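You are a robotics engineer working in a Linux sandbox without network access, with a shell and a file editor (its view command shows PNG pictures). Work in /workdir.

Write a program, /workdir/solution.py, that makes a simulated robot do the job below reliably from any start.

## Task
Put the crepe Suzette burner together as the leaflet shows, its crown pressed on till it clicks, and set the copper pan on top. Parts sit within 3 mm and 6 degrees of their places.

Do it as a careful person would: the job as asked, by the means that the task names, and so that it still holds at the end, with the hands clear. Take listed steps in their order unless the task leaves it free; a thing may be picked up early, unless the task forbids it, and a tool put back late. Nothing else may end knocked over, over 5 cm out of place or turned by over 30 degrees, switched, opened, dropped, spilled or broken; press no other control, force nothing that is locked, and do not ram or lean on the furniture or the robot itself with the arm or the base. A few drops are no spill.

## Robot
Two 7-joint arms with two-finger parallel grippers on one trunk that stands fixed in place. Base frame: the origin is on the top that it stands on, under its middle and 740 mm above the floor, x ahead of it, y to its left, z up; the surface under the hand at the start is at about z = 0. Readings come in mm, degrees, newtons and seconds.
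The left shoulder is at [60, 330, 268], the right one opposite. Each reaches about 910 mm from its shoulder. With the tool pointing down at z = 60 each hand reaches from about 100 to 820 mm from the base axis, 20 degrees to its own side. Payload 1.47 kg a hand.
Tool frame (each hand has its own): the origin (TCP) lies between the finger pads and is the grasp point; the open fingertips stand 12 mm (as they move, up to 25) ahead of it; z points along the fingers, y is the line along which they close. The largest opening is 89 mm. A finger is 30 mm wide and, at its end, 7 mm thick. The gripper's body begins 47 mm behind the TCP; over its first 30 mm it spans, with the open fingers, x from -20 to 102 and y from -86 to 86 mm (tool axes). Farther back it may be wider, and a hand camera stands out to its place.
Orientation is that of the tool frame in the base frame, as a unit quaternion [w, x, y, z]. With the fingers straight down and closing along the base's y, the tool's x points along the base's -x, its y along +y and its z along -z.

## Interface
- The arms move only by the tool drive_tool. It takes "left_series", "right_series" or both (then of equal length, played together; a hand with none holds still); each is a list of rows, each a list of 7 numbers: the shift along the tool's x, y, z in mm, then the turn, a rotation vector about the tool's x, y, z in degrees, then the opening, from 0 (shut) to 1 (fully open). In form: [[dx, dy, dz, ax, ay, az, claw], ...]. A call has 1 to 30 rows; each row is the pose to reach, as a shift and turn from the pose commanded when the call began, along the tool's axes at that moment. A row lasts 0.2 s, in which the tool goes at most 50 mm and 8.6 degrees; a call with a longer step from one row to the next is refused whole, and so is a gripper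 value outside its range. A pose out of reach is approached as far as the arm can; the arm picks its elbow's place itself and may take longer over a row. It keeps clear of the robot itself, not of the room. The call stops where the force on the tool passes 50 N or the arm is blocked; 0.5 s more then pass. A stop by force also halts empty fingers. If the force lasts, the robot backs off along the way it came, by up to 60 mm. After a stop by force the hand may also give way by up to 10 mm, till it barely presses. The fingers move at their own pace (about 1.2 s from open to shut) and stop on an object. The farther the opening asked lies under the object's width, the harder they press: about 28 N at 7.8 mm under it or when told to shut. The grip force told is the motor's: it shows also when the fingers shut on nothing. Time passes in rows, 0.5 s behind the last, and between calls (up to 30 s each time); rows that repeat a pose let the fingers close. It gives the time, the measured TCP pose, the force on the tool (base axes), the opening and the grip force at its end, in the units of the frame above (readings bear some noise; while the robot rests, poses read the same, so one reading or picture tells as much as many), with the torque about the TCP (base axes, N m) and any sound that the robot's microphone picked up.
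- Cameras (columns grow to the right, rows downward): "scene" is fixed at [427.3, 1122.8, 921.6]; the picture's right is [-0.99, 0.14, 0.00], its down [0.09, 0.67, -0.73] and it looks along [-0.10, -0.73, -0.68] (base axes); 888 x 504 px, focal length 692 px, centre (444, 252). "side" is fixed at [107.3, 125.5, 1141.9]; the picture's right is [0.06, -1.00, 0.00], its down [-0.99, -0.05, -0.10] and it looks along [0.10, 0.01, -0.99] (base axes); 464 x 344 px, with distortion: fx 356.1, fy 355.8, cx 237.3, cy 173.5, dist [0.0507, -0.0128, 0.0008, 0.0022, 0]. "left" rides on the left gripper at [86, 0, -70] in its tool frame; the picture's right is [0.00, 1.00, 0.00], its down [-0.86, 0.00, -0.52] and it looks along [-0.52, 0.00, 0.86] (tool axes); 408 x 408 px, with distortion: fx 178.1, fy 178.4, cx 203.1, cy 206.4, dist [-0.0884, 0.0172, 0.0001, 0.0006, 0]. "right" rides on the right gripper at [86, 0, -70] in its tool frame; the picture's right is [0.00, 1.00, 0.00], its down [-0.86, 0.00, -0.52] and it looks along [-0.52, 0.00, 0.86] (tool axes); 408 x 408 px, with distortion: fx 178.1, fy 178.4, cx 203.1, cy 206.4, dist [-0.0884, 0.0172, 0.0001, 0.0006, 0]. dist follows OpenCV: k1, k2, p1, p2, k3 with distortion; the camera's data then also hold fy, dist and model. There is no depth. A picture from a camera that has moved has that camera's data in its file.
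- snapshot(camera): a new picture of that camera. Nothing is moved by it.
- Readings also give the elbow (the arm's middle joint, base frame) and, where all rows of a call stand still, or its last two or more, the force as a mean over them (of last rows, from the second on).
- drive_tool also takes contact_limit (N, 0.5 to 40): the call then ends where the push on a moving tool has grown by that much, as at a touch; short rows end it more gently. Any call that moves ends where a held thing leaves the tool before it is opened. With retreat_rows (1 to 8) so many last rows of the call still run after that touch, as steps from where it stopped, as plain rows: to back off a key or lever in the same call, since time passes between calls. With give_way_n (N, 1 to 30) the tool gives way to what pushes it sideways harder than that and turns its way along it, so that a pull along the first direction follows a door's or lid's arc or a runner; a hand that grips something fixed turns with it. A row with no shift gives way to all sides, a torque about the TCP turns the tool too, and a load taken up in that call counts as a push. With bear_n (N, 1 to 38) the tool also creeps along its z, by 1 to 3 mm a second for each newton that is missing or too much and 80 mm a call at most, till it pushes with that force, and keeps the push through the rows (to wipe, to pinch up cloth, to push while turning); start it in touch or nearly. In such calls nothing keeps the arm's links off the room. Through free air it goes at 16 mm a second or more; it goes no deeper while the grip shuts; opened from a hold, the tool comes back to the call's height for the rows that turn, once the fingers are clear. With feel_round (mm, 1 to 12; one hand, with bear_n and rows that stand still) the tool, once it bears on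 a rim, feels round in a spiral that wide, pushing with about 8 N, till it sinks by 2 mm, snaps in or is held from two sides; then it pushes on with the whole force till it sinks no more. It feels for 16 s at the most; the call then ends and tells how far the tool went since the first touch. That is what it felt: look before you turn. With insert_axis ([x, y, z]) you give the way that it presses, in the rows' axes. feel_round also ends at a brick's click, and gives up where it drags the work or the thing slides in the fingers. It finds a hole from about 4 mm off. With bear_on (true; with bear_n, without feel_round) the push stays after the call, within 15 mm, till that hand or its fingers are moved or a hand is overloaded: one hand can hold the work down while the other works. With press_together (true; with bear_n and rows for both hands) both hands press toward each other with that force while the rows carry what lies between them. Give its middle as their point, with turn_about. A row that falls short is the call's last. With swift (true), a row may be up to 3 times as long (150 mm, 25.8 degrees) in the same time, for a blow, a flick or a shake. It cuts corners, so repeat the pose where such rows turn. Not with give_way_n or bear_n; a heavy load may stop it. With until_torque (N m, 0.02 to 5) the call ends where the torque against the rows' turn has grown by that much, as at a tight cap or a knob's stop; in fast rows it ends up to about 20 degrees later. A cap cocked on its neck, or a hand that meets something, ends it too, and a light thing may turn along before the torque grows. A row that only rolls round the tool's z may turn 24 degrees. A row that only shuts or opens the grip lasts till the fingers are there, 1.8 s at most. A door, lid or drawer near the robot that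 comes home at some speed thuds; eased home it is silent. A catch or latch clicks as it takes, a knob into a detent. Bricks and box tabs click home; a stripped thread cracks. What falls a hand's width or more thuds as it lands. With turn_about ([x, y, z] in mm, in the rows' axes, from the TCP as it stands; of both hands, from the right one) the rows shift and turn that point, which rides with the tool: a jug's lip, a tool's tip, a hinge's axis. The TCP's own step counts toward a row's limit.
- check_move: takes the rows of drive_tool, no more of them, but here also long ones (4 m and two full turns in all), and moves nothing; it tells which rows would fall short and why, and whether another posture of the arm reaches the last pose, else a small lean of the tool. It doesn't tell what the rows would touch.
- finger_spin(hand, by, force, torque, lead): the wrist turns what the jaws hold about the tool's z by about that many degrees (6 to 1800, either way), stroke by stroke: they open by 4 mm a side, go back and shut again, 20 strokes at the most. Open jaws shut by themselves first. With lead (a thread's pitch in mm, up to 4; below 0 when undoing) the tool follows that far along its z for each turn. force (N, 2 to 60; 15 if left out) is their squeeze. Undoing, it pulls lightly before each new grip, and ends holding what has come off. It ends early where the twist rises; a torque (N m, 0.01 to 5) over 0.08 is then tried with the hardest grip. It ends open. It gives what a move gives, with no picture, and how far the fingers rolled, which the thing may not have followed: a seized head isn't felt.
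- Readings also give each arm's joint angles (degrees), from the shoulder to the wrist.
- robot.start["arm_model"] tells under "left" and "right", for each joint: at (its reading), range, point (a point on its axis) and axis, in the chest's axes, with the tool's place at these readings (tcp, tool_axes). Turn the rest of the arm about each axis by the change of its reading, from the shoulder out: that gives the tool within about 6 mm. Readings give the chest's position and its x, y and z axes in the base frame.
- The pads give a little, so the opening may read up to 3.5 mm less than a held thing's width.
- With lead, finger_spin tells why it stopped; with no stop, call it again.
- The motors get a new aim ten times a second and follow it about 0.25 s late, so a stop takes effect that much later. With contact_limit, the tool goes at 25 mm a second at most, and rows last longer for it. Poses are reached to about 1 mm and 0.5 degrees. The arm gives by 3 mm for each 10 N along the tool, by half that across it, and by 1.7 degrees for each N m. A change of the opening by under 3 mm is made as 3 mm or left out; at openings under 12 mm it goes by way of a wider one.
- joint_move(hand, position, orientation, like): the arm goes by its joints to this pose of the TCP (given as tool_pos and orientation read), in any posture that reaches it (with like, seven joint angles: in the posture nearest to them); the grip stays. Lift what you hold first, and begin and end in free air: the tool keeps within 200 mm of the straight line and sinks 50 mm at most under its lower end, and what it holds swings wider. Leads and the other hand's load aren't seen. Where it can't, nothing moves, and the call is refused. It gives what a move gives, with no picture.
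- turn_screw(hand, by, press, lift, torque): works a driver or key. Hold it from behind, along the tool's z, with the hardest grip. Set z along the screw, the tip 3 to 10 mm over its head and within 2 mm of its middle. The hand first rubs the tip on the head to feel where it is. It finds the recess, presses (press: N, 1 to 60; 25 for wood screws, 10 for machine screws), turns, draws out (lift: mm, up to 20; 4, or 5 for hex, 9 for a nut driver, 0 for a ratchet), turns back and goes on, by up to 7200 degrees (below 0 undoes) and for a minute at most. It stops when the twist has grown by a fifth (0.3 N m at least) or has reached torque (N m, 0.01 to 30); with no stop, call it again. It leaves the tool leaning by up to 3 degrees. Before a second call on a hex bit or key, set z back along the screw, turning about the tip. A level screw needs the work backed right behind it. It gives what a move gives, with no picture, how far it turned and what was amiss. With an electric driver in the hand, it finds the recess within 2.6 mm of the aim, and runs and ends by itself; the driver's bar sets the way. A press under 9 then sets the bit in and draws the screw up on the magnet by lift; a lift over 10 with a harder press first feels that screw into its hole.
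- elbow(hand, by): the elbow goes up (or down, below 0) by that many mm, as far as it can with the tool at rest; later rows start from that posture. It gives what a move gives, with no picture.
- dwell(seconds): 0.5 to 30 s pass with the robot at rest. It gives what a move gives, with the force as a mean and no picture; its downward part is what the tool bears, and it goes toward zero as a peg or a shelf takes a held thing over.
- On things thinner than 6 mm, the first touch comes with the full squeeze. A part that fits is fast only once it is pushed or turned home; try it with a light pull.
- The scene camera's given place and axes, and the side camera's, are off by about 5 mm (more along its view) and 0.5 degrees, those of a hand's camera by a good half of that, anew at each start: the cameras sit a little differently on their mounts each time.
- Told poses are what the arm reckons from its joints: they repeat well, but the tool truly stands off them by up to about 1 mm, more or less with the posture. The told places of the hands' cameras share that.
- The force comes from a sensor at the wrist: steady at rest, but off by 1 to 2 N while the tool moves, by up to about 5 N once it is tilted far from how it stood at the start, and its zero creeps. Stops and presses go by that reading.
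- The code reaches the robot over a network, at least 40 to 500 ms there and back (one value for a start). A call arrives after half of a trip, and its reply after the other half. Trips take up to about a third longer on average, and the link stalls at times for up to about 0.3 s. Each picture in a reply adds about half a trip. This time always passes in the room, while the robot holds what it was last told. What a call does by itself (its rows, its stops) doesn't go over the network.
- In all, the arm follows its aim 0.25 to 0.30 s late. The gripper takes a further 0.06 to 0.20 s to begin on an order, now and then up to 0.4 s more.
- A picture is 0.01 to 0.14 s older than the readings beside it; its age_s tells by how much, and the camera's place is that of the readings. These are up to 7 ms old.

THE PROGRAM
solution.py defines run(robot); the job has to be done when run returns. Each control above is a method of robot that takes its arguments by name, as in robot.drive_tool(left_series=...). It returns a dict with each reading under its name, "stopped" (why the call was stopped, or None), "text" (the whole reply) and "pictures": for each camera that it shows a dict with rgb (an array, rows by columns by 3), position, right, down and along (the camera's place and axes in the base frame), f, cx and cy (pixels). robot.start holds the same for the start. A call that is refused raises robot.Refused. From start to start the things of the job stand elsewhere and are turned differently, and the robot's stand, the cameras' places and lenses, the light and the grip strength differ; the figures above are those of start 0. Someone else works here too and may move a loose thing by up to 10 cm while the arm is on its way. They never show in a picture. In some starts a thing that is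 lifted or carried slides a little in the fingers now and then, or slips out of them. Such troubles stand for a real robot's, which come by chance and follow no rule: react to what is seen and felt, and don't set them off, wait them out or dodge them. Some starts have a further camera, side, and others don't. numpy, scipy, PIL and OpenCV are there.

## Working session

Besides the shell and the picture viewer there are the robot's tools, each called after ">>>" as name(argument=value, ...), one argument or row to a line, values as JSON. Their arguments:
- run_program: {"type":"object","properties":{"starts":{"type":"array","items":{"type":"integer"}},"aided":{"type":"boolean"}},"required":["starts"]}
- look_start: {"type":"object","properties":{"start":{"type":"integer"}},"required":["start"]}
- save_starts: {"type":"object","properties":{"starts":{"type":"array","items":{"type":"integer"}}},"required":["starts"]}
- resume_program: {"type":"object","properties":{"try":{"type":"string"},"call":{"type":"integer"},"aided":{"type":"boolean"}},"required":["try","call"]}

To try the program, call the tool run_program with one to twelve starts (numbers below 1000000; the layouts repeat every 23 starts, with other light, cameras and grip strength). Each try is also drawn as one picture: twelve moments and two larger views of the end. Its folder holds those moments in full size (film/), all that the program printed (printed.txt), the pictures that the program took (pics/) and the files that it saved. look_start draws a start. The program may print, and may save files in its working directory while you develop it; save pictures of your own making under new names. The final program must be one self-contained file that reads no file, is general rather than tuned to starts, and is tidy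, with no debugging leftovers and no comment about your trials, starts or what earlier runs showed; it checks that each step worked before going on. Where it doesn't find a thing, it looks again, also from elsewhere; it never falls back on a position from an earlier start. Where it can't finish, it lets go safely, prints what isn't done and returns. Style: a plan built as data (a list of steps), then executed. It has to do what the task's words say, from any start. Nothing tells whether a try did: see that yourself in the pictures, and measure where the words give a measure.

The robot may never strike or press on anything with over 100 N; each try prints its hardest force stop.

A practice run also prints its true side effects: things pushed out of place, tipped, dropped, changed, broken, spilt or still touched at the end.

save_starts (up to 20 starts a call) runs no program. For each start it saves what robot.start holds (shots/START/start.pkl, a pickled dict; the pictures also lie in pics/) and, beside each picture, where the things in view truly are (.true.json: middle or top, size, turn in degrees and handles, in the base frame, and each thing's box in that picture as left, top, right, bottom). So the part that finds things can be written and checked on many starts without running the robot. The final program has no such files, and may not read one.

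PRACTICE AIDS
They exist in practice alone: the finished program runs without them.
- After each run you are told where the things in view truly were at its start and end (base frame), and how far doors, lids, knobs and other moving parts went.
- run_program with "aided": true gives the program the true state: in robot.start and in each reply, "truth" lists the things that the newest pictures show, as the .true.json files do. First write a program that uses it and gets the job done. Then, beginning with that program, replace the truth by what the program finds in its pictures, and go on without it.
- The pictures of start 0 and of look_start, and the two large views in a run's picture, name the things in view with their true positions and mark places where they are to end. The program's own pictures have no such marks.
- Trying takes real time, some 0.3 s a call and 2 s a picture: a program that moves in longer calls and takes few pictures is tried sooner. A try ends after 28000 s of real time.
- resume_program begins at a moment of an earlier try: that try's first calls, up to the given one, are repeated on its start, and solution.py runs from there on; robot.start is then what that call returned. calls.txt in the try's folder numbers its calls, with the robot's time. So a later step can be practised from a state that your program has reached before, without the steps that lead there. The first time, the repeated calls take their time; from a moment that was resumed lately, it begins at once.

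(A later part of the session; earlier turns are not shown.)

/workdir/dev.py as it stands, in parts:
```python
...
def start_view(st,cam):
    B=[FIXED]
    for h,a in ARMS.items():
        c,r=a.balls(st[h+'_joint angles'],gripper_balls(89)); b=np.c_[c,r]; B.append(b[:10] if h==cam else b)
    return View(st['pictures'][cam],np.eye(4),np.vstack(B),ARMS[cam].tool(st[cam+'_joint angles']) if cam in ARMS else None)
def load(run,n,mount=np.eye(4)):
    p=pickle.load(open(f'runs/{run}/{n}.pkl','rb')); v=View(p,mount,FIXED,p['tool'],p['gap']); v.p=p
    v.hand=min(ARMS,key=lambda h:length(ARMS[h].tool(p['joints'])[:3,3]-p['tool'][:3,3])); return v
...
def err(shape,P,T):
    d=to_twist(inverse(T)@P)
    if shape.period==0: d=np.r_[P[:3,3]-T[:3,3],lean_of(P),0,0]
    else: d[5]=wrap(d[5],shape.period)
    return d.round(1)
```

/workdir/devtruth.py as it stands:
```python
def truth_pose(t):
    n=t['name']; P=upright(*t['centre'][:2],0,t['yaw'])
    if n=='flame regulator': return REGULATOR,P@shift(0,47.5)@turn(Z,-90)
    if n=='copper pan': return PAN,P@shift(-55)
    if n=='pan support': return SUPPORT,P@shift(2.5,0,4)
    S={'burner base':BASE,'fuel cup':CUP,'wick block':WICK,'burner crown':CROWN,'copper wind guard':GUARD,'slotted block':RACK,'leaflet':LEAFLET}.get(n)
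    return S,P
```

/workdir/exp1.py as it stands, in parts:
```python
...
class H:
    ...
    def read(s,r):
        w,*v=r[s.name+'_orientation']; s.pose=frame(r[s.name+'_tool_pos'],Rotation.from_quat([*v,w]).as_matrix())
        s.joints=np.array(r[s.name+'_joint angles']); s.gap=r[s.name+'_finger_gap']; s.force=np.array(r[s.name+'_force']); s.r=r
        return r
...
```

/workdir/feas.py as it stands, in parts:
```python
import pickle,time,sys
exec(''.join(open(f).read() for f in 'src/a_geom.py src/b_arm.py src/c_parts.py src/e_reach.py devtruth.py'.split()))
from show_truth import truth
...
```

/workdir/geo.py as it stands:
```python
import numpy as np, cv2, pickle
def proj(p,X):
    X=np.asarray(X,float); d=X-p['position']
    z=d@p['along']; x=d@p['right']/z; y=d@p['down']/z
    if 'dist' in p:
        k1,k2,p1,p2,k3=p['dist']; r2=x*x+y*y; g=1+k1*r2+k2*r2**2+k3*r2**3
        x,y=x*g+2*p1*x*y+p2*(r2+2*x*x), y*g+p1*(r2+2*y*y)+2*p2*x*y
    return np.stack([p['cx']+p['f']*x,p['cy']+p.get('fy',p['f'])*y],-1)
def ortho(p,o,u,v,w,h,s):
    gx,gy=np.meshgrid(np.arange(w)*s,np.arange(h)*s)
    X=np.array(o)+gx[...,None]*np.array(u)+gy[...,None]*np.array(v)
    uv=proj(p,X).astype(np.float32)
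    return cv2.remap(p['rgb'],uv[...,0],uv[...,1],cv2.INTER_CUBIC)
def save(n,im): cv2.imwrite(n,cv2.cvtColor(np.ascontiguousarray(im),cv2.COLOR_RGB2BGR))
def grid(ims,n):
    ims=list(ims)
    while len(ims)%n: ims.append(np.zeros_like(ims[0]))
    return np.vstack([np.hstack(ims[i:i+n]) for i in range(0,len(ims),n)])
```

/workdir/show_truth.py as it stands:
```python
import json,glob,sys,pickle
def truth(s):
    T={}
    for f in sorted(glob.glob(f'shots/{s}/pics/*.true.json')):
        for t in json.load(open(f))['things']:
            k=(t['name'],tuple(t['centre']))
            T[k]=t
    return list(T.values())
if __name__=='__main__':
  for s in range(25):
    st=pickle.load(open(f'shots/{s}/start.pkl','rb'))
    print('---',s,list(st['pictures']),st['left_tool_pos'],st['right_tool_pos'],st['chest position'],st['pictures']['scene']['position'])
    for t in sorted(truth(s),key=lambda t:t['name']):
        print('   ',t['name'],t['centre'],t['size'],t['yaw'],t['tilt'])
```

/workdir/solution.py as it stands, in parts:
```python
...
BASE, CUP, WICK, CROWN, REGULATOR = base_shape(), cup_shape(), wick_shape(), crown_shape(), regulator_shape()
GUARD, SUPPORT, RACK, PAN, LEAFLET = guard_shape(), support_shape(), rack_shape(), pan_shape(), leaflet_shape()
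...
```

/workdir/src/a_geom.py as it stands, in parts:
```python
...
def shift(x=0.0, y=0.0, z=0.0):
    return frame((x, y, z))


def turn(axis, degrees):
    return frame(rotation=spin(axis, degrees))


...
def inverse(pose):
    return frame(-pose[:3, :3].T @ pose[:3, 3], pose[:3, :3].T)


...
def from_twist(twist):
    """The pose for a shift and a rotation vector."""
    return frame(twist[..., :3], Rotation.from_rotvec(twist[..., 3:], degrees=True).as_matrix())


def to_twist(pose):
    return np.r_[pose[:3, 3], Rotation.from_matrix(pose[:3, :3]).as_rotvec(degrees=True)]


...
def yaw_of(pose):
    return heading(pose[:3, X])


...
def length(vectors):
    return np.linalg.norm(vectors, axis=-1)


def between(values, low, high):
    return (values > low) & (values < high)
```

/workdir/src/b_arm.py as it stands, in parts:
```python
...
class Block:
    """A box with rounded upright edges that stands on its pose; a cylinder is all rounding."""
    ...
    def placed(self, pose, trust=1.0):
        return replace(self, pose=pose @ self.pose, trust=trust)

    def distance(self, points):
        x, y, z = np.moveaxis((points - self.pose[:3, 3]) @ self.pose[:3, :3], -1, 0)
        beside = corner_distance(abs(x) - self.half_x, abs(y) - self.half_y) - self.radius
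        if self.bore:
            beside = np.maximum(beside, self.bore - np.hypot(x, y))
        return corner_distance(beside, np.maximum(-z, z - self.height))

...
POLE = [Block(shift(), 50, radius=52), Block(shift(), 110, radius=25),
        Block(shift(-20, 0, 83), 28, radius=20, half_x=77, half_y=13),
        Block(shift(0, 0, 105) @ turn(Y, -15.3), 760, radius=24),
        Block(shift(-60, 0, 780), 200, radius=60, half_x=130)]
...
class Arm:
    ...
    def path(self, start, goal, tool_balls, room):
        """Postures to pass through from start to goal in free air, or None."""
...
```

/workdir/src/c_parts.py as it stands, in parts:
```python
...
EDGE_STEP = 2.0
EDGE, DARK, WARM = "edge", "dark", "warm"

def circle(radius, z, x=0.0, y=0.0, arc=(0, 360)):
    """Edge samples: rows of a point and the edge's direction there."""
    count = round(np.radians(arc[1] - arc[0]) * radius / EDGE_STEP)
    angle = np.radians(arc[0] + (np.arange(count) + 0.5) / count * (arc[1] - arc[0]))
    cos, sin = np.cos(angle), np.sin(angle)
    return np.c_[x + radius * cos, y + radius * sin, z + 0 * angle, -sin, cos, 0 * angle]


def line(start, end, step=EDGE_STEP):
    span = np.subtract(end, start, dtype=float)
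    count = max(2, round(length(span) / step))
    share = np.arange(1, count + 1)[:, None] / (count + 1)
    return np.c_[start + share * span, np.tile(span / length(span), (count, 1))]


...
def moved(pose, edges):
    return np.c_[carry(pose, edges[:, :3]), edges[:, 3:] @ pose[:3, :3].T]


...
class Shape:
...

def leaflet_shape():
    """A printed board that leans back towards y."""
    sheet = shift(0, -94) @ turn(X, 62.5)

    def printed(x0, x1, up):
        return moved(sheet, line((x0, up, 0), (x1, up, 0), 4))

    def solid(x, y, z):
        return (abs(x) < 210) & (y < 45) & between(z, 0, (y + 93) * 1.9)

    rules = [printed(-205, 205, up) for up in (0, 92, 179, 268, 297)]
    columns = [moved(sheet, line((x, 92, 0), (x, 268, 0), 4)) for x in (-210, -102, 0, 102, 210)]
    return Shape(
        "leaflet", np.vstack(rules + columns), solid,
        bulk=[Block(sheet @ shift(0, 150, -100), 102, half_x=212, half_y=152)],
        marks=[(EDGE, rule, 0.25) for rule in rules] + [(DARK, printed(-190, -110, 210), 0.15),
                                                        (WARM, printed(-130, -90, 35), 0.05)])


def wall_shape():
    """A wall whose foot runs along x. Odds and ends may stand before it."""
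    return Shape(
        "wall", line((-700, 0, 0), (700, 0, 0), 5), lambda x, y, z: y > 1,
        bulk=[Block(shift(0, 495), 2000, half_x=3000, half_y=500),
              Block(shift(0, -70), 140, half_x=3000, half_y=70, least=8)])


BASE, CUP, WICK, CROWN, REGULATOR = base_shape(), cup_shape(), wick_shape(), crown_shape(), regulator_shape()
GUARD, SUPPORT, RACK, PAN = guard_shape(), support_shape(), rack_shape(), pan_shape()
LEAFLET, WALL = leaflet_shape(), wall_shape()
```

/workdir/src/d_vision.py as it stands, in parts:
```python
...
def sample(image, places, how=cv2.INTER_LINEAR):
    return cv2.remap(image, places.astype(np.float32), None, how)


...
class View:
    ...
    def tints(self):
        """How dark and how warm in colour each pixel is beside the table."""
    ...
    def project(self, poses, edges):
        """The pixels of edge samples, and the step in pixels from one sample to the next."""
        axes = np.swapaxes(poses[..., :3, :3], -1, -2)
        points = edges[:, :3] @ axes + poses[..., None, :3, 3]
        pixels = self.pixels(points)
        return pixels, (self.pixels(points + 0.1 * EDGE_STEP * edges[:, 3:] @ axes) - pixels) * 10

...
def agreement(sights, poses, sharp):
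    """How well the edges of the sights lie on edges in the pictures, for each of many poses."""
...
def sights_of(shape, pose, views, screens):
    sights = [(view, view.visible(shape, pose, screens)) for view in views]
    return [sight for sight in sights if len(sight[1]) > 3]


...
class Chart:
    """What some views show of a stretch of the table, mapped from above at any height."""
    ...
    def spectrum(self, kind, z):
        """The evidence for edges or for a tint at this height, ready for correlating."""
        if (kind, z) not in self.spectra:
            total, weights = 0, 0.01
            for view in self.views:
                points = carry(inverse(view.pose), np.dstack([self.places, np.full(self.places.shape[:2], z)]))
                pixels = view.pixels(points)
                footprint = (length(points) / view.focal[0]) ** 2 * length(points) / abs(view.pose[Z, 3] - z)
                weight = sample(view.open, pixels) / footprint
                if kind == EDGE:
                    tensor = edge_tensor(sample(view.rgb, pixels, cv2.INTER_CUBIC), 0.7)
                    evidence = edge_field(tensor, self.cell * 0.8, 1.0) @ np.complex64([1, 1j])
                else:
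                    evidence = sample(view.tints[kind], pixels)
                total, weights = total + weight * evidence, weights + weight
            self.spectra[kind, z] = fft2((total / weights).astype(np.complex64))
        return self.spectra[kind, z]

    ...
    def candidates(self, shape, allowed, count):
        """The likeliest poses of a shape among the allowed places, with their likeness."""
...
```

View /workdir/v/a.png

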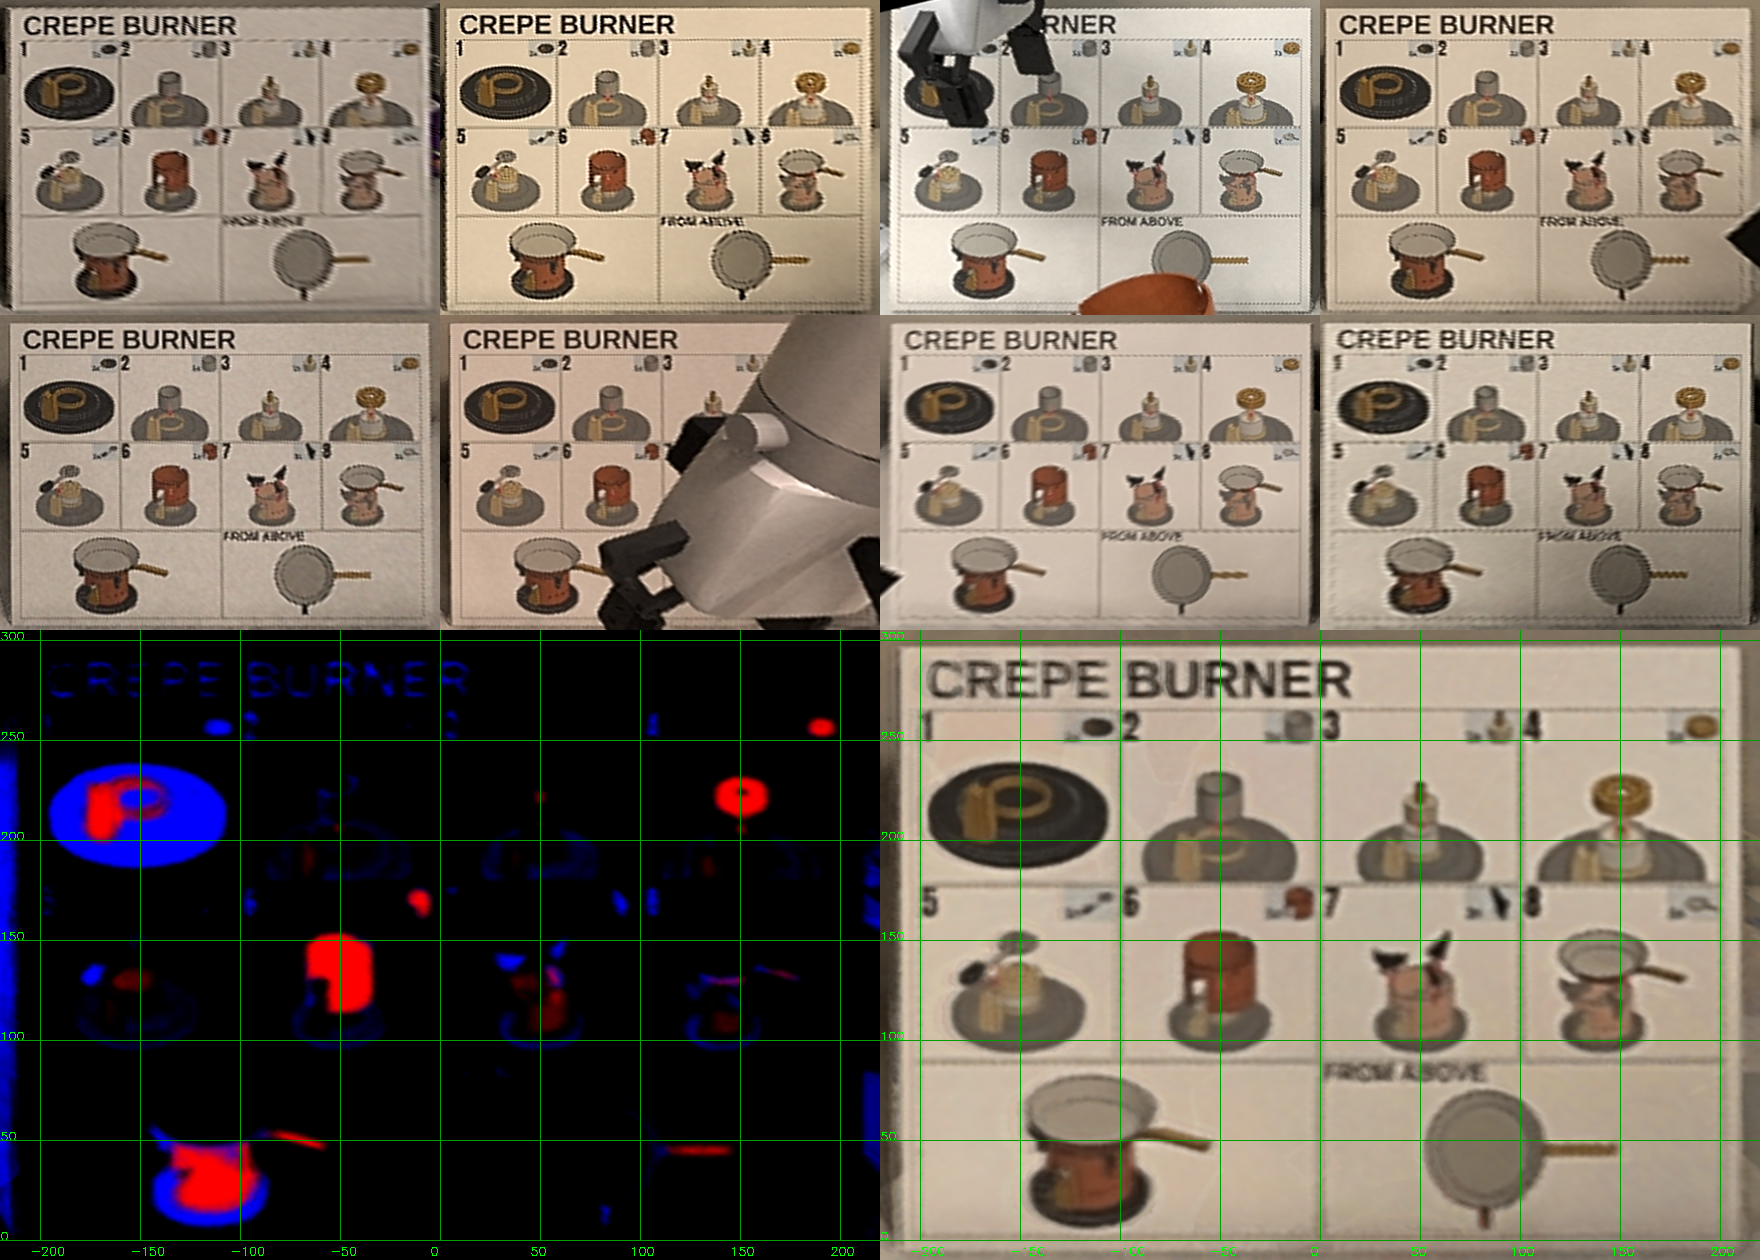

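```bash
cd /workdir && python - <<'E'
import re
p='src/c_parts.py'; s=open(p).read()
s=s.replace('EDGE, DARK, WARM = "edge", "dark", "warm"','EDGE, DARK, WARM, INK = "edge", "dark", "warm", "ink"')
a=s.index('def leaflet_shape'); b=s.index('def wall_shape')
s=s[:a]+'''def leaflet_shape():
    """A board that leans back towards y, with three rows of drawings on it."""
    sheet = shift(0, -94) @ turn(X, 62.5)

    def printed(middles, half, up):
        return moved(sheet, np.vstack([line((x - half, up, 0), (x + half, up, 0), 4) for x in middles]))

    def solid(x, y, z):
        return (abs(x) < 210) & (y < 45) & between(z, 0, (y + 93) * 1.9)

    rules = [printed([0], 205, up) for up in (0, 90, 178, 265, 297)]
    columns = [moved(sheet, line((x, 92, 0), (x, 265, 0), 4)) for x in (-210, -100, 0, 100, 210)]
    drawings, paper = (-150, -50, 50, 145), (-100, 0, 100)
    return Shape(
        "leaflet", np.vstack(rules + columns), solid,
        bulk=[Block(sheet @ shift(0, 150, -100), 102, half_x=212, half_y=152)],
        marks=[(INK, printed(drawings, 22, 195), 0.35), (INK, printed(paper, 12, 228), -0.3),
               (INK, printed(drawings, 20, 114), 0.35), (INK, printed(paper, 16, 114), -0.35),
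               (INK, printed((-117, 82), 20, 40), 0.3), (INK, printed((-178, -45, 0, 25), 18, 40), -0.35)])


'''+s[b:]
open(p,'w').write(s)
p='src/d_vision.py'; s=open(p).read()
s=s.replace('''                else:
                    evidence = sample(view.tints[kind], pixels)
''','''                elif kind == INK:
                    grey = cv2.blur(sample(view.rgb.mean(2), pixels), (3, 3)) + 20
                    paper = cv2.morphologyEx(grey, cv2.MORPH_CLOSE, np.ones((round(100 / self.cell),) * 2))
                    evidence = np.clip((0.88 - grey / paper) / 0.15, 0, 1)
                else:
                    evidence = sample(view.tints[kind], pixels)
''')
open(p,'w').write(s)
E
cat > t2.py <<'E'
from dev import *
for s in range(int(sys.argv[1]),40,2):
    st=pickle.load(open(f'shots/{s}/start.pkl','rb')); T=[P for S,P in map(truth_pose,truth(s)) if S is LEAFLET][0]; o=[]; t0=time.time()
    V={c:start_view(st,c) for c in st['pictures']}
    for cams in(['scene'],['scene','left','right'],list(V)):
        ch=Chart([V[c] for c in cams],(-300,-1000),(1200,1000),6.0)
        ok=between(length(ch.places),300,950)&(ch.places[...,0]>0)
        c=ch.candidates(LEAFLET,ok,1); c+=ch.candidates(LEAFLET,ok&(length(ch.places-c[0][0][:2,3])>80),1)
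        o+=[f"{len(cams)}: l{c[0][1]:.2f}/{c[1][1]:.2f} {err(LEAFLET,c[0][0],T)[[0,1,5]].round().astype(int).tolist()}"]
    print(s,' | '.join(o),f'{time.time()-t0:.0f}s',flush=True)
E
export OMP_NUM_THREADS=1; python t2.py 0 > o0.txt & OMP_NUM_THREADS=1 python t2.py 1 > o1.txt; wait; sort -n o0.txt o1.txt
```

```text
0 1: l0.89/0.63 [4, 7, 0] | 3: l0.89/0.55 [4, 7, 0] | 4: l0.91/0.52 [4, 7, 0] 3s
1 1: l0.89/0.57 [12, 16, 0] | 3: l0.83/0.54 [6, 16, 0] | 4: l0.83/0.53 [6, 16, 0] 3s
2 1: l0.84/0.59 [24, 47, 1] | 3: l0.83/0.53 [1, 11, 1] | 4: l0.84/0.52 [1, 11, 1] 3s
3 1: l0.90/0.62 [10, 5, 0] | 3: l0.86/0.55 [4, -1, 0] | 4: l0.86/0.51 [10, -1, 0] 3s
4 1: l0.93/0.60 [-9, -9, 0] | 3: l0.89/0.50 [-9, -9, 0] | 4: l0.84/0.51 [-9, -9, 0] 3s
5 1: l0.54/0.52 [-6, 14, -4] | 3: l0.78/0.51 [1, 3, 1] | 4: l0.82/0.50 [1, 3, 1] 3s
6 1: l0.84/0.61 [-20, 28, 0] | 3: l0.78/0.51 [3, 9, 0] | 4: l0.78/0.48 [3, 9, 0] 3s
7 1: l0.79/0.61 [11, 14, 2] | 3: l0.80/0.57 [-2, 9, 2] | 4: l0.83/0.57 [5, 15, 2] 3s
8 1: l0.64/0.52 [-20, -2, -4] | 3: l0.64/0.47 [-14, -2, 1] | 4: l0.65/0.43 [-8, -2, 1] 3s
9 1: l0.95/0.66 [18, 19, 1] | 3: l0.83/0.59 [6, 13, 1] | 4: l0.82/0.54 [6, 13, 1] 3s
10 1: l0.88/0.63 [13, 10, -1] | 3: l0.85/0.51 [7, 4, -1] | 4: l0.84/0.51 [7, 4, -1] 3s
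11 1: l0.89/0.61 [-13, 5, -3] | 3: l0.88/0.53 [-1, -2, -3] | 4: l0.87/0.51 [-1, -2, -3] 3s
12 1: l0.92/0.60 [16, 5, -2] | 3: l0.86/0.55 [10, -2, -2] | 4: l0.82/0.56 [16, 5, -2] 3s
13 1: l0.85/0.63 [0, -3, 1] | 3: l0.87/0.54 [-4, -7, 1] | 4: l0.86/0.56 [0, -3, 1] 3s
14 1: l0.46/0.45 [-575, -109, -128] | 3: l0.89/0.56 [5, 3, -2] | 4: l0.87/0.55 [5, 3, -2] 3s
15 1: l0.88/0.58 [24, 34, -2] | 3: l0.71/0.48 [6, 15, -2] | 4: l0.71/0.48 [1, 3, -2] 3s
16 1: l0.56/0.54 [-62, 27, -8] | 3: l0.79/0.51 [5, -2, -4] | 4: l0.83/0.52 [5, -2, -4] 3s
17 1: l0.50/0.48 [-91, -340, -50] | 3: l0.71/0.49 [11, 2, 0] | 4: l0.82/0.46 [11, 8, 0] 3s
18 1: l0.86/0.67 [-15, 19, -2] | 3: l0.79/0.47 [-3, 6, -2] | 4: l0.75/0.46 [-3, 6, -2] 3s
19 1: l0.80/0.56 [-50, 7, 2] | 3: l0.65/0.54 [-8, -3, -2] | 4: l0.63/0.55 [-8, -3, -2] 3s
20 1: l0.88/0.55 [-18, 11, 0] | 3: l0.86/0.52 [-6, 5, 0] | 4: l0.85/0.53 [-6, 5, 0] 3s
21 1: l0.81/0.56 [11, -6, 1] | 3: l0.84/0.50 [5, -6, 1] | 4: l0.85/0.47 [5, -6, 1] 3s
22 1: l0.84/0.56 [-16, 5, 0] | 3: l0.77/0.49 [-4, 11, 0] | 4: l0.83/0.49 [2, 11, 0] 3s
23 1: l0.86/0.58 [-26, 19, 0] | 3: l0.86/0.48 [4, 1, 0] | 4: l0.86/0.48 [4, 1, 0] 3s
24 1: l0.74/0.53 [12, -2, 0] | 3: l0.93/0.52 [6, 4, 0] | 4: l0.92/0.52 [6, 4, 0] 3s
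25 1: l0.89/0.64 [7, 5, 1] | 3: l0.90/0.58 [1, 5, 1] | 4: l0.90/0.58 [1, 5, 1] 3s
26 1: l0.91/0.63 [-2, -1, 0] | 3: l0.91/0.61 [-2, -1, 0] | 4: l0.91/0.58 [4, -1, 0] 3s
27 1: l0.78/0.59 [-27, 9, 0] | 3: l0.67/0.47 [-3, 3, 0] | 4: l0.71/0.45 [-3, 3, 0] 3s
28 1: l0.87/0.61 [2, -3, 1] | 3: l0.84/0.50 [7, 4, 1] | 4: l0.83/0.48 [7, 4, 1] 3s
29 1: l0.88/0.66 [-14, 22, -4] | 3: l0.86/0.52 [3, 9, 0] | 4: l0.86/0.52 [3, 9, 0] 3s
30 1: l0.92/0.66 [22, 8, -3] | 3: l0.76/0.57 [16, 2, -3] | 4: l0.72/0.55 [10, 2, -3] 3s
31 1: l0.68/0.60 [4, 16, 1] | 3: l0.68/0.44 [4, 16, 1] | 4: l0.70/0.44 [4, 16, 1] 3s
32 1: l0.76/0.57 [-30, 6, 1] | 3: l0.75/0.47 [-6, 1, 1] | 4: l0.76/0.44 [-6, 1, 1] 3s
33 1: l0.86/0.60 [1, -8, -6] | 3: l0.90/0.51 [1, 4, -1] | 4: l0.84/0.48 [1, 4, -1] 3s
34 1: l0.46/0.46 [-275, -72, 69] | 3: l0.84/0.53 [5, 4, -3] | 4: l0.85/0.54 [5, 4, -3] 3s
35 1: l0.88/0.62 [-2, -2, -2] | 3: l0.89/0.54 [-2, -2, -2] | 4: l0.90/0.55 [-2, -2, -2] 3s
36 1: l0.49/0.48 [57, -341, -116] | 3: l0.91/0.56 [0, 6, 1] | 4: l0.91/0.50 [0, 6, 1] 3s
37 1: l0.84/0.63 [23, -4, -2] | 3: l0.79/0.47 [11, -3, -2] | 4: l0.77/0.46 [11, -3, -2] 3s
38 1: l0.83/0.61 [7, 9, 2] | 3: l0.89/0.52 [7, 9, -2] | 4: l0.87/0.52 [1, 3, -2] 3s
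39 1: l0.58/0.56 [-182, -317, -17] | 3: l0.83/0.57 [-1, 16, 1] | 4: l0.83/0.52 [-1, 10, -4] 3s
```

```bash
cd /workdir && cat > t2.py <<'E'
from dev import *
ims=[]
for s in range(int(sys.argv[1]),40,2):
    st=pickle.load(open(f'shots/{s}/start.pkl','rb')); T=[P for S,P in map(truth_pose,truth(s)) if S is LEAFLET][0]; o=[]; t0=time.time()
    V={c:start_view(st,c) for c in st['pictures']}
    if s%4>1: del V['side']
    V=list(V.values())
    ch=Chart(V,(-300,-1000),(1200,1000),6.0)
    ok=between(length(ch.places),300,950)&(ch.places[...,0]>0)
    P,l=ch.candidates(LEAFLET,ok,1)[0]
    scr=[(P,LEAFLET.solid)]
    W0=P@shift(0,125); si=sights_of(WALL,W0,V,scr)
    g=np.array([(0,y,0,0,0,a) for y in np.arange(-45,60,3.) for a in np.arange(-14,14,.5)])
    m=agreement(si,W0@from_twist(g),0); b=g[m.argmax()]; W=W0@from_twist(b)
    m2=m[(abs(g[:,1]-b[1])+abs(g[:,5]-b[5])*8)>35].max()
    d=to_twist(inverse(T)@W)
    print(s,f'wall n {d[1]:.0f} yaw {d[5]:.1f} abs {yaw_of(W):.1f} m {m.max():.2f}/{m2:.2f}',f'{time.time()-t0:.0f}s',flush=True)
    v=V[[c for c in st['pictures']].index('scene')]; im=v.rgb.astype(np.uint8).copy()
    for q in v.project(inverse(v.pose)@W,WALL.edges[::4])[0]: cv2.circle(im,np.int32(q),2,(255,0,0),-1)
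    cv2.imwrite(f'v/w{s}.png',cv2.resize(im,(400,227),interpolation=cv2.INTER_AREA)[...,::-1])
E
export OMP_NUM_THREADS=1; python t2.py 0 > o0.txt & OMP_NUM_THREADS=1 python t2.py 1 > o1.txt; wait; sort -n o0.txt o1.txt; python - <<'E'
import cv2,numpy as np
ims=[cv2.imread(f'v/w{s}.png') for s in range(25)]
cv2.imwrite('v/a.png',np.vstack([np.hstack(ims[i:i+5]) for i in range(0,25,5)]))
E
```

```text
0 wall n 126 yaw 0.5 abs -89.5 m 0.62/0.55 2s
1 wall n 129 yaw -0.0 abs -90.0 m 0.68/0.60 2s
2 wall n 97 yaw -7.0 abs -98.0 m 0.27/0.24 2s
3 wall n 133 yaw -0.5 abs -90.5 m 0.52/0.41 2s
4 wall n 95 yaw -0.0 abs -90.0 m 0.61/0.52 2s
5 wall n 185 yaw 9.5 abs -90.5 m 0.43/0.25 2s
6 wall n 191 yaw -13.5 abs -9.5 m 0.38/0.37 1s
7 wall n 158 yaw -3.0 abs -90.0 m 0.71/0.56 2s
8 wall n 135 yaw 0.5 abs -90.5 m 0.60/0.53 2s
9 wall n 138 yaw 1.5 abs -89.5 m 0.57/0.40 2s
10 wall n 123 yaw -1.0 abs -90.0 m 0.51/0.41 1s
11 wall n 153 yaw -5.0 abs -92.0 m 0.35/0.35 1s
12 wall n 145 yaw 3.5 abs -89.5 m 0.58/0.49 2s
13 wall n 119 yaw 0.5 abs -45.5 m 0.25/0.19 1s
14 wall n 125 yaw -2.5 abs -90.5 m 0.44/0.38 1s
15 wall n 140 yaw -0.5 abs -92.5 m 0.41/0.36 1s
16 wall n 123 yaw 0.5 abs -90.5 m 0.45/0.45 2s
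17 wall n 133 yaw -0.0 abs -90.0 m 0.54/0.43 2s
18 wall n 128 yaw -0.5 abs -43.5 m 0.34/0.27 1s
19 wall n 122 yaw 1.5 abs -90.5 m 0.60/0.56 1s
20 wall n 133 yaw -1.0 abs -91.0 m 0.45/0.41 2s
21 wall n 176 yaw -8.0 abs -99.0 m 0.27/0.24 2s
22 wall n 178 yaw 2.0 abs -88.0 m 0.57/0.56 2s
23 wall n 126 yaw -0.5 abs -90.5 m 0.43/0.31 2s
24 wall n 120 yaw -0.0 abs -90.0 m 0.56/0.51 2s
25 wall n 154 yaw 2.5 abs -88.5 m 0.45/0.38 2s
26 wall n 130 yaw -0.0 abs -90.0 m 0.56/0.42 2s
27 wall n 119 yaw -0.0 abs -90.0 m 0.65/0.59 2s
28 wall n 177 yaw 10.0 abs -90.0 m 0.49/0.47 2s
29 wall n 143 yaw -3.0 abs 1.0 m 0.25/0.19 2s
30 wall n 154 yaw -3.5 abs -90.5 m 0.45/0.42 2s
31 wall n 141 yaw -0.0 abs -91.0 m 0.59/0.50 2s
32 wall n 117 yaw 0.5 abs -90.5 m 0.71/0.63 2s
33 wall n 111 yaw -1.5 abs -90.5 m 0.41/0.34 2s
34 wall n 135 yaw -2.5 abs -89.5 m 0.71/0.54 2s
35 wall n 147 yaw 4.5 abs -88.5 m 0.39/0.38 2s
36 wall n 128 yaw -0.5 abs -46.5 m 0.28/0.23 2s
37 wall n 125 yaw -0.0 abs -88.0 m 0.47/0.38 2s
38 wall n 131 yaw 2.0 abs -90.0 m 0.43/0.37 2s
39 wall n 120 yaw 0.5 abs -90.5 m 0.46/0.34 2s
```

View /workdir/v/a.png

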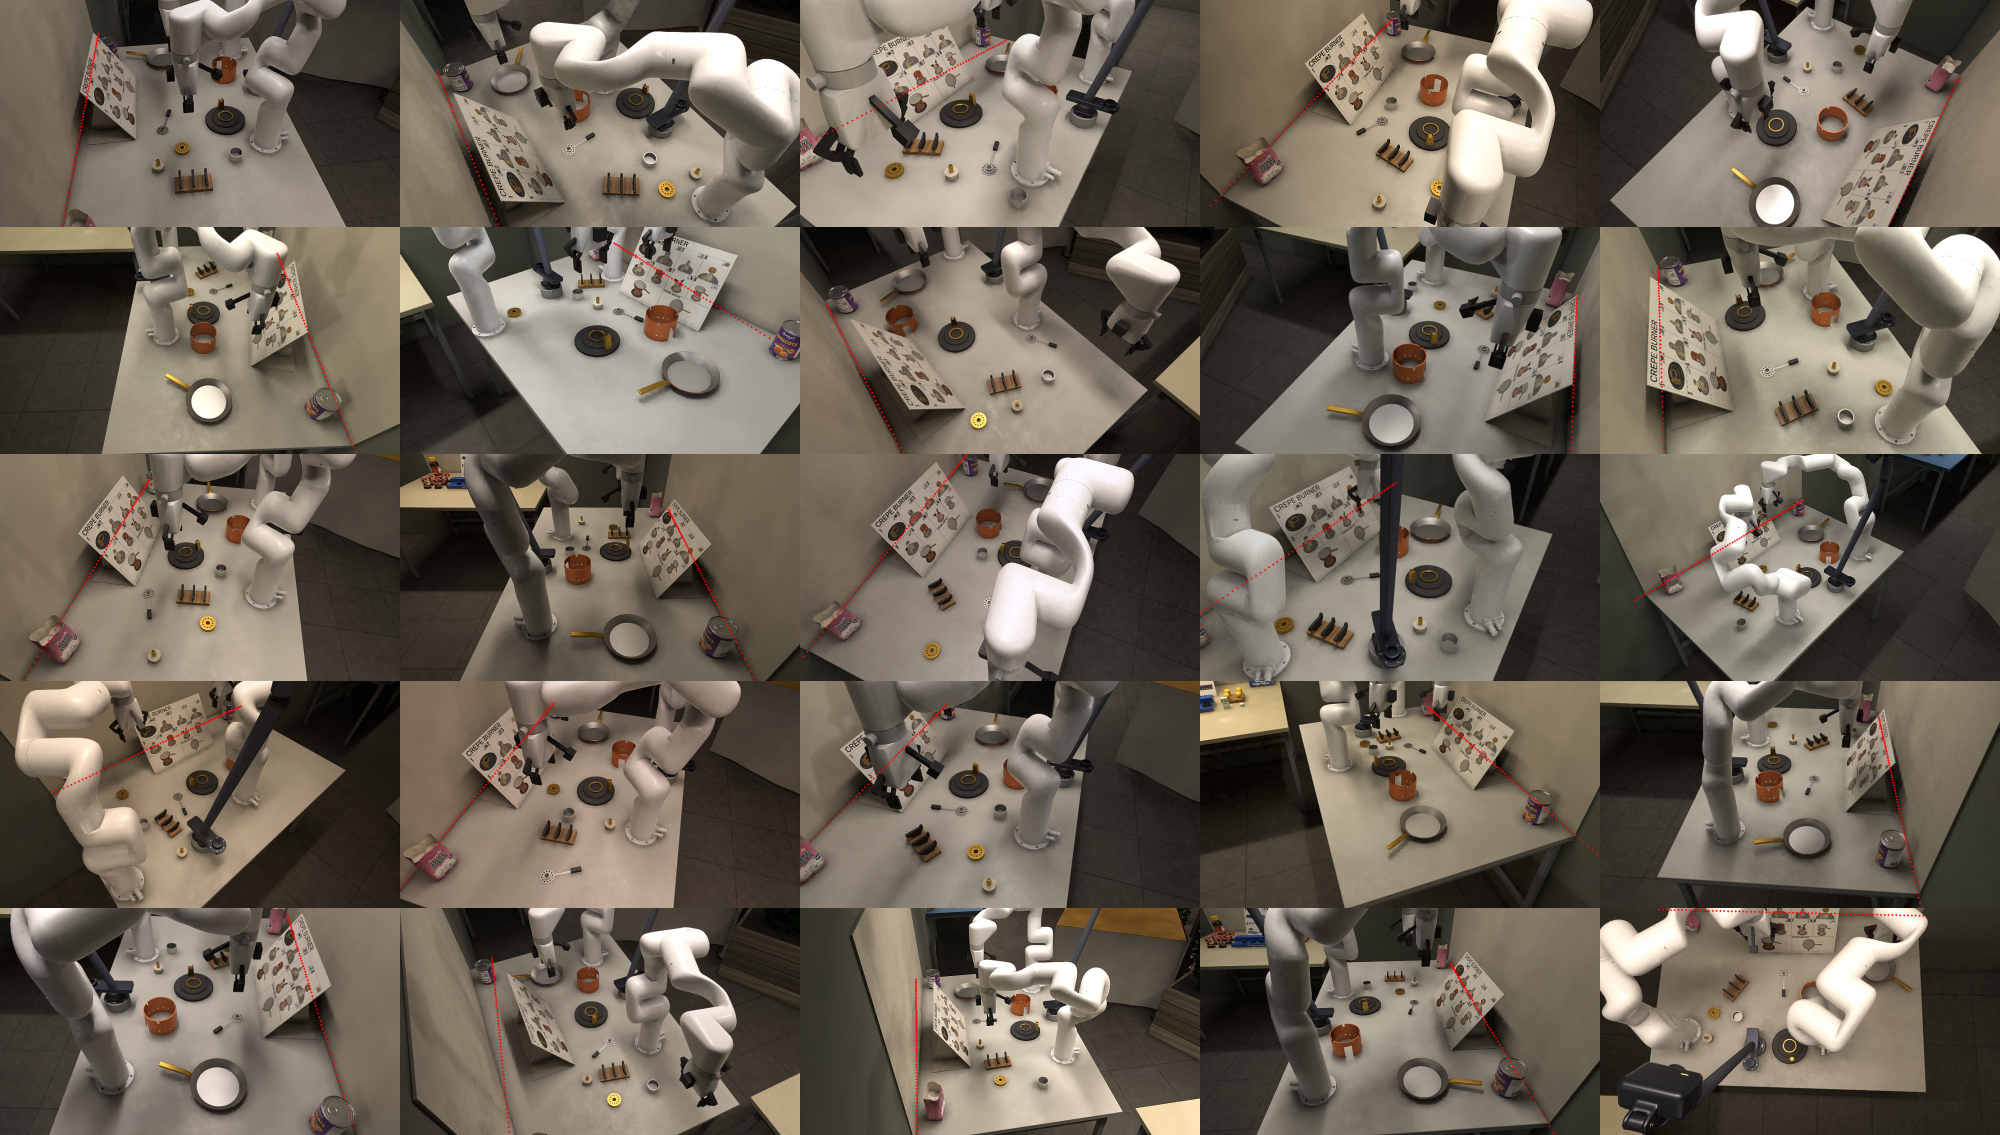

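```bash
cd /workdir && cat feas.py
```

```text
import pickle,time,sys
exec(''.join(open(f).read() for f in 'src/a_geom.py src/b_arm.py src/c_parts.py src/e_reach.py devtruth.py'.split()))
from show_truth import truth
seats=[(CUP,shift(z=24),80),(WICK,shift(z=30),70),(CROWN,shift(z=52),60),(REGULATOR,upright(0,0,65,-90),50),(GUARD,shift(z=16),95)]+[(SUPPORT,turn(Z,a)@shift(58.5,0,69),60) for a in NOTCHES]+[(PAN,shift(z=111),50)]
for s in range(23):
    st=pickle.load(open(f'shots/{s}/start.pkl','rb')); arms=[Arm(h,st) for h in('left','right')]
    T=[list(truth_pose(t)) for t in truth(s)]; T=[t for t in T if t[0]]
    base=[t for t in T if t[0] is BASE][0][1]; o=[];t0=time.time(); done=[]
    for shape,seat,rise in seats:
        me=[t for t in T if t[0] is shape and not any(t is d for d in done)]
        if not me: o.append('?'); continue
        me=me[0]; res=[]
        for a,b in (arms,arms[::-1]):
            room=POLE+b.column+[k.placed(t[1]) for t in T if t is not me for k in t[0].bulk]
            best=(np.inf,None); anyp=anyq=False
            for g in sorted(shape.grasps,key=lambda g:g.cost):
                lim=min(best[0],40)-g.cost
                if lim<=0: break
                B=gripper_balls(g.opening)
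                p=best_stance(a,[P@g.tool for P in turns_of(shape,me[1])],110,B,room,lim)
                q=best_stance(a,[P@g.tool for P in turns_of(shape,base@seat)],rise,gripper_balls(g.width+12),[k for k in room],lim)
                anyp|=bool(p); anyq|=bool(q)
                if p and q and p.cost+q.cost+g.cost<best[0]: best=(p.cost+q.cost+g.cost,g)
            res.append(f"{best[0]:.0f}"+('t' if lean_of(best[1].tool)<179 else '') if best[1] else 'p' if anyp and not anyq else 'q' if anyq and not anyp else 'x' if anyp else '-')
        o.append(shape.name.split()[-1][:3]+' '+'/'.join(res)); me[1]=base@seat; done.append(me)
    print(s,'  '.join(o),f'{time.time()-t0:.0f}s',flush=True)
```

```bash
cd /workdir && python - <<'E'
p='src/c_parts.py'; s=open(p).read()
a=s.index('def wall_shape'); b=s.index('BASE, CUP, WICK, CROWN, REGULATOR =')
s=s[:a]+s[b:]
s=s.replace("LEAFLET, WALL = leaflet_shape(), wall_shape()","LEAFLET = leaflet_shape()")
s=s.replace('''    """A board that leans back towards y, with three rows of drawings on it."""
''','''    """A board that leans back towards y, with three rows of drawings on it and a wall behind it."""
''')
s=s.replace('''        bulk=[Block(sheet @ shift(0, 150, -100), 102, half_x=212, half_y=152)],''','''        bulk=[Block(sheet @ shift(0, 150, -100), 102, half_x=212, half_y=152), wall, odds_and_ends],''')
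s=s.replace('''    drawings, paper =''','''    wall = Block(shift(0, 610), 2000, half_x=3000, half_y=500)
    odds_and_ends = Block(shift(0, 50), 140, half_x=3000, half_y=70, least=8)
    drawings, paper =''')
open(p,'w').write(s)
E
sed -i 's/for s in range(23):/for s in range(int(sys.argv[1]),23,2):/; s/shift(z=30)/shift(z=28)/; s/shift(z=52)/shift(z=50)/; s/58.5,0,69/58.5,0,70/; s/z=111/z=112/; s/k.placed(t\[1\]) for t in T/k.placed(t[1],4 if t[0] is BASE or any(t is d for d in done) else 1) for t in T/' feas.py
export OMP_NUM_THREADS=1; python feas.py 0 > o0.txt & OMP_NUM_THREADS=1 python feas.py 1 > o1.txt; wait; sort -n o0.txt o1.txt
```

```text
0 cup 3t/2t  blo 2t/q  cro 2t/2t  reg 1/0  gua 1/1  sup 6t/q  sup 3/q  sup 5/q  pan 3t/2t 2s
1 cup 1t/3t  blo 5t/3t  cro 4t/3t  reg 1/4  gua 0/4t  sup 3/6  sup 3/5t  sup 3t/3  pan q/5t 3s
2 cup 4t/q  blo 2t/5t  cro 0/q  reg 7/0  gua 0/0  sup 2/q  sup 3/q  sup 0/q  pan 2t/1t 2s
3 cup 2t/0  blo 2t/q  cro 3t/9t  reg 6t/6t  gua 1/0  sup 5/8t  sup 4t/x  sup 1/x  pan 2t/7t 3s
4 cup 0/3t  blo 1/3t  cro 1/3t  reg 4/7t  gua 0/2t  sup 3/3  sup 3t/6t  sup 2/7  pan q/1t 2s
5 cup 0/4t  blo 2t/2t  cro 0/2t  reg 0/6t  gua 0/4t  sup 3t/2  sup 3t/4t  sup 2/3  pan q/1t 2s
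6 cup 5t/1t  blo 3t/1  cro 1/4t  reg 7t/2t  gua 0/0  sup 9/2  sup 13t/3t  sup q/8t  pan 2t/2t 3s
7 cup 0/q  blo 1/q  cro 0/q  reg 6t/q  gua 0/0  sup 2/q  sup 2/q  sup 2/q  pan 2t/2t 2s
8 cup 3t/1  blo 1/2t  cro 1t/1  reg 2/2  gua 0/4t  sup 2/2  sup 2/2  sup 2/3t  pan x/2t 2s
9 cup 4t/0  blo 2t/1  cro 5t/1  reg 3t/0  gua 1/3t  sup 2/2  sup 5t/2  sup 6t/2  pan x/2t 2s
10 cup 3t/0  blo 1/q  cro 1t/q  reg 0/q  gua 0/0  sup 5t/5t  sup 3/4t  sup 2/5t  pan 2t/2t 2s
11 cup 3t/0  blo 3t/5t  cro 0/5t  reg 7t/2  gua 0/0  sup 2/2  sup 2/14t  sup 3/4t  pan 2t/2t 2s
12 cup 2t/0  blo 2t/q  cro 1t/q  reg 7/2  gua 1/0  sup 4t/q  sup 4/q  sup 1/q  pan 4t/3t 2s
13 cup 0/3t  blo 1/3t  cro 4t/1t  reg 0/1  gua 0/0  sup 4t/4t  sup 5t/4t  sup 4t/2  pan 2t/2t 2s
14 cup 1t/q  blo 2/2t  cro 0/0  reg 2/1  gua 0/2  sup 7t/8t  sup 4t/4t  sup 4t/5t  pan 2t/2t 2s
15 cup 1t/1t  blo 5/2t  cro 0/2t  reg 0/1  gua q/3t  sup 4t/4t  sup 3/4  sup 2/3t  pan q/2t 3s
16 cup 1/2t  blo 4t/2  cro 0/0  reg 2t/q  gua 0/0  sup 3/6t  sup 2/12t  sup 3t/q  pan 2t/2t 2s
17 cup 3t/0  blo 2t/q  cro 3t/3t  reg 4/2t  gua 0/0  sup 2/q  sup 3/q  sup 2/q  pan 2t/1t 2s
18 cup 0/3t  blo 1/2t  cro 0/5t  reg 1/5t  gua q/0  sup 4t/4t  sup 3/3  sup 2/4t  pan q/1t 2s
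19 cup 4t/q  blo 3t/1  cro 3t/q  reg 4t/1  gua 0/0  sup 3t/2  sup 4t/3t  sup 4/7t  pan 2t/2t 3s
20 cup 4t/1  blo 3t/1  cro 0/6t  reg 2t/1  gua 0/0  sup 3/2  sup 3/2  sup 2/5t  pan 3t/1t 2s
21 cup 2t/q  blo 1/3t  cro 0/q  reg 3/2  gua 0/1  sup 5t/4t  sup 4t/4t  sup 2/3t  pan 2t/3t 2s
22 cup 1t/q  blo 2t/1  cro 1/q  reg 3t/0  gua 0/0  sup 3/2  sup 2/4t  sup 3t/4t  pan 3t/3t 2s
```

```bash
cd /workdir && ls runs/010_start14 | head -100 | tr '\n' ' '; ls -d runs/*; cat > t5.py <<'E'
from dev import *
for s in map(int,sys.argv[1:]):
    run=f'010_start{s}'
    V=[load(run,os.path.basename(f)[:-4]) for f in sorted(glob.glob(f'runs/{run}/sv_*.pkl'))]
    TT=[(S,P) for S,P in map(truth_pose,truth(s)) if S]
    t0=time.time(); ch=Chart(V,(-200,-850),(900,850),2.5)
    L=[P for S,P in TT if S is LEAFLET][0]
    pl=np.dstack([ch.places,np.full(ch.places.shape[:2],10.)])
    gap=np.min([b.distance(pl) for b in [k.placed(L) for k in LEAFLET.bulk[:2]]+POLE[:1]+ARMS['left'].column[:1]+ARMS['right'].column[:1]],0)
    print('start',s,len(V))
    for shape in (BASE,PAN,GUARD,RACK,CROWN,REGULATOR,WICK,CUP):
        T=[P for S,P in TT if S is shape][0]; t0=time.time()
        c=ch.candidates(shape,gap>15,4); o=[]
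        for P,l in c:
            if shape is GUARD:
                ys=np.arange(0,360,6.); m=[agreement(sights_of(shape,P@turn(Z,y),V,[]),(P@turn(Z,y))[None],0)[0] for y in ys]; P=P@turn(Z,ys[np.argmax(m)])
            f=fit(shape,P,V,[3,3,1,.1,.1,4 if shape.period else 0])
            o.append(f"l{l:.2f} s{f.score:.2f} e{f.extent:.0f} {err(shape,f.pose,T)[[0,1,5]].round().astype(int).tolist()}")
        print(f'  {shape.name[-5:]}',' | '.join(o),f'{time.time()-t0:.0f}s',flush=True)
        gap=np.minimum(gap,np.min([b.placed(T).distance(pl) for b in shape.bulk],0))
E
export OMP_NUM_THREADS=1; python t5.py 2 6 > o0.txt & OMP_NUM_THREADS=1 python t5.py 14 18 > o1.txt; wait; cat o0.txt o1.txt
```

```text
0a.pkl 0b.pkl 0c.pkl 0d.pkl 0e.pkl 0f.pkl 0g.pkl 0h.pkl 1a.pkl 1b.pkl 1c.pkl 1d.pkl 1e.pkl 1f.pkl 1g.pkl 1h.pkl 2a.pkl 2b.pkl 2c.pkl 2d.pkl 2e.pkl 2f.pkl 2f2.pkl 2g.pkl 2h.pkl 3a.pkl 3b.pkl 3c.pkl 3d.pkl 3e.pkl 3f.pkl 3g.pkl 3h.pkl 4a.pkl 4b.pkl 4c.pkl 4d.pkl 4e.pkl 4f.pkl 4g.pkl 4h.pkl 5a.pkl 5b.pkl 5c.pkl 5d.pkl 5e.pkl 5f.pkl 5g.pkl 5h.pkl 6a.pkl 6b.pkl 6c.pkl 6d.pkl 6e.pkl 6f.pkl 6g.pkl 6h.pkl 7a.pkl 7b.pkl 7c.pkl 7d.pkl 7e.pkl 7f.pkl 7g.pkl 7h.pkl 8a.pkl 8b.pkl 8c.pkl 8d.pkl 8e.pkl 8f.pkl 8g.pkl 8h.pkl calls.txt film film.png log.txt pics printed.txt scene.pkl side.pkl solution.py sv_left0.pkl sv_left1.pkl sv_left2.pkl sv_right0.pkl sv_right1.pkl sv_right2.pkl runs/003_start0
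runs/004_start0
runs/005_start4
runs/006_start10
runs/007_start10
runs/007_start11
runs/007_start17
runs/008_start17
runs/009_start22
runs/010_start14
runs/010_start18
runs/010_start2
runs/010_start6
start 2 6
   base l0.80 s0.60 e2369 [4, 0, 0] | l0.49 s0.55 e2398 [4, 0, 14] | l0.46 s0.17 e2477 [32, -8, -28] | l0.42 s0.17 e2517 [-2, -28, 156] 5s
  r pan l0.73 s0.44 e1179 [2, 2, -2] | l0.49 s0.35 e1214 [-6, -2, 0] | l0.47 s0.23 e1213 [-6, -12, 4] | l0.46 s0.22 e1225 [-14, 11, -5] 3s
  guard l0.80 s0.43 e1491 [1, 3, 0] | l0.37 s0.43 e1503 [1, 3, -4] | l0.34 s0.28 e1467 [8, -1, -3] | l0.34 s0.30 e1479 [3, 4, 32] 12s
start 14 6
   base l0.79 s0.42 e2382 [0, 1, -1] | l0.45 s0.33 e2388 [4, 0, -11] | l0.45 s0.32 e2387 [-2, -2, 7] | l0.43 s0.15 e2451 [7, -26, -160] 5s
  r pan l0.78 s0.45 e1056 [-1, -1, 0] | l0.49 s0.22 e1094 [-13, -4, 1] | l0.47 s0.26 e1062 [-3, -8, 2] | l0.45 s0.26 e1022 [4, -4, 1] 3s
  guard l0.83 s0.41 e1398 [0, -1, 0] | l0.43 s0.40 e1406 [0, -2, 0] | l0.41 s0.40 e1413 [1, -1, 0] | l0.39 s0.22 e1393 [-3, 0, -85] 12s
  block l0.44 s0.43 e636 [-4, 5, 0] | l0.31 s0.38 e631 [-4, 23, 0] | l0.29 s0.13 e970 [608, -207, 12] | l0.29 s0.15 e983 [584, -213, 15] 2s
  crown l0.75 s0.54 e394 [2, 1, 0] | l0.28 s0.23 e186 [-238, 353, 0] | l0.23 s0.25 e219 [235, -596, 0] | l0.22 s0.27 e401 [1, -7, 0] 1s
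  lator l0.67 s0.36 e728 [1, 2, 1] | l0.48 s0.13 e537 [159, 230, -99] | l0.47 s0.12 e1073 [-136, -463, -11] | l0.46 s0.13 e1156 [54, -495, 172] 3s
  block l0.64 s0.32 e213 [1, 2, 0] | l0.39 s0.14 e206 [176, -713, 0] | l0.31 s0.15 e183 [-262, 238, 0] | l0.23 s0.19 e212 [193, -724, 0] 1s
  l cup l0.65 s0.22 e259 [2, 5, 0] | l0.26 s0.11 e291 [110, -231, 0] | l0.26 s0.15 e261 [9, 14, 0] | l0.20 s0.21 e243 [517, -1013, 0] 1s
start 18 4
   base l0.80 s0.53 e1712 [2, 0, 2] | l0.47 s0.38 e1700 [6, -2, -16] | l0.45 s0.16 e1661 [15, -26, -159] | l0.44 s0.38 e1697 [-2, -2, 18] 4s
  r pan l0.76 s0.54 e759 [0, -4, 0] | l0.50 s0.29 e770 [-3, -15, 4] | l0.45 s0.29 e789 [-11, -8, 0] | l0.44 s0.55 e757 [0, -5, 0] 2s
  guard l0.87 s0.40 e841 [2, 0, 0] | l0.43 s0.33 e837 [3, 0, 8] | l0.42 s0.34 e822 [3, -4, 13] | l0.40 s0.35 e844 [4, -3, -8] 6s
  block l0.51 s0.55 e669 [1, -1, 1] | l0.34 s0.12 e546 [487, -173, -72] | l0.32 s0.15 e569 [474, -142, -58] | l0.31 s0.18 e613 [-25, -163, -57] 2s
  crown l0.83 s0.59 e233 [1, -2, 0] | l0.23 s0.46 e247 [83, -60, 0] | l0.23 s0.28 e251 [149, 20, 0] | l0.18 s0.28 e98 [539, 156, 0] 1s
  lator l0.68 s0.54 e734 [2, 0, 0] | l0.54 s0.17 e522 [418, -559, 124] | l0.54 s0.12 e523 [353, -503, 92] | l0.53 s0.11 e529 [333, -497, 72] 2s
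  block l0.85 s0.52 e230 [1, -2, 0] | l0.32 s0.32 e227 [-58, -74, 0] | l0.22 s0.16 e168 [172, -377, 0] | l0.20 s0.19 e171 [207, -264, 0] 1s
  l cup l0.78 s0.65 e357 [2, -2, 0] | l0.25 s0.16 e108 [56, 555, 0] | l0.23 s0.24 e110 [86, 546, 0] | l0.23 s0.14 e160 [-90, -669, 0] 1sTraceback (most recent call last):
  File "/workdir/t5.py", line 12, in <module>
    T=[P for S,P in TT if S is shape][0]; t0=time.time()
      ~~~~~~~~~~~~~~~~~~~~~~~~~~~~~~~^^^
IndexError: list index out of range
```

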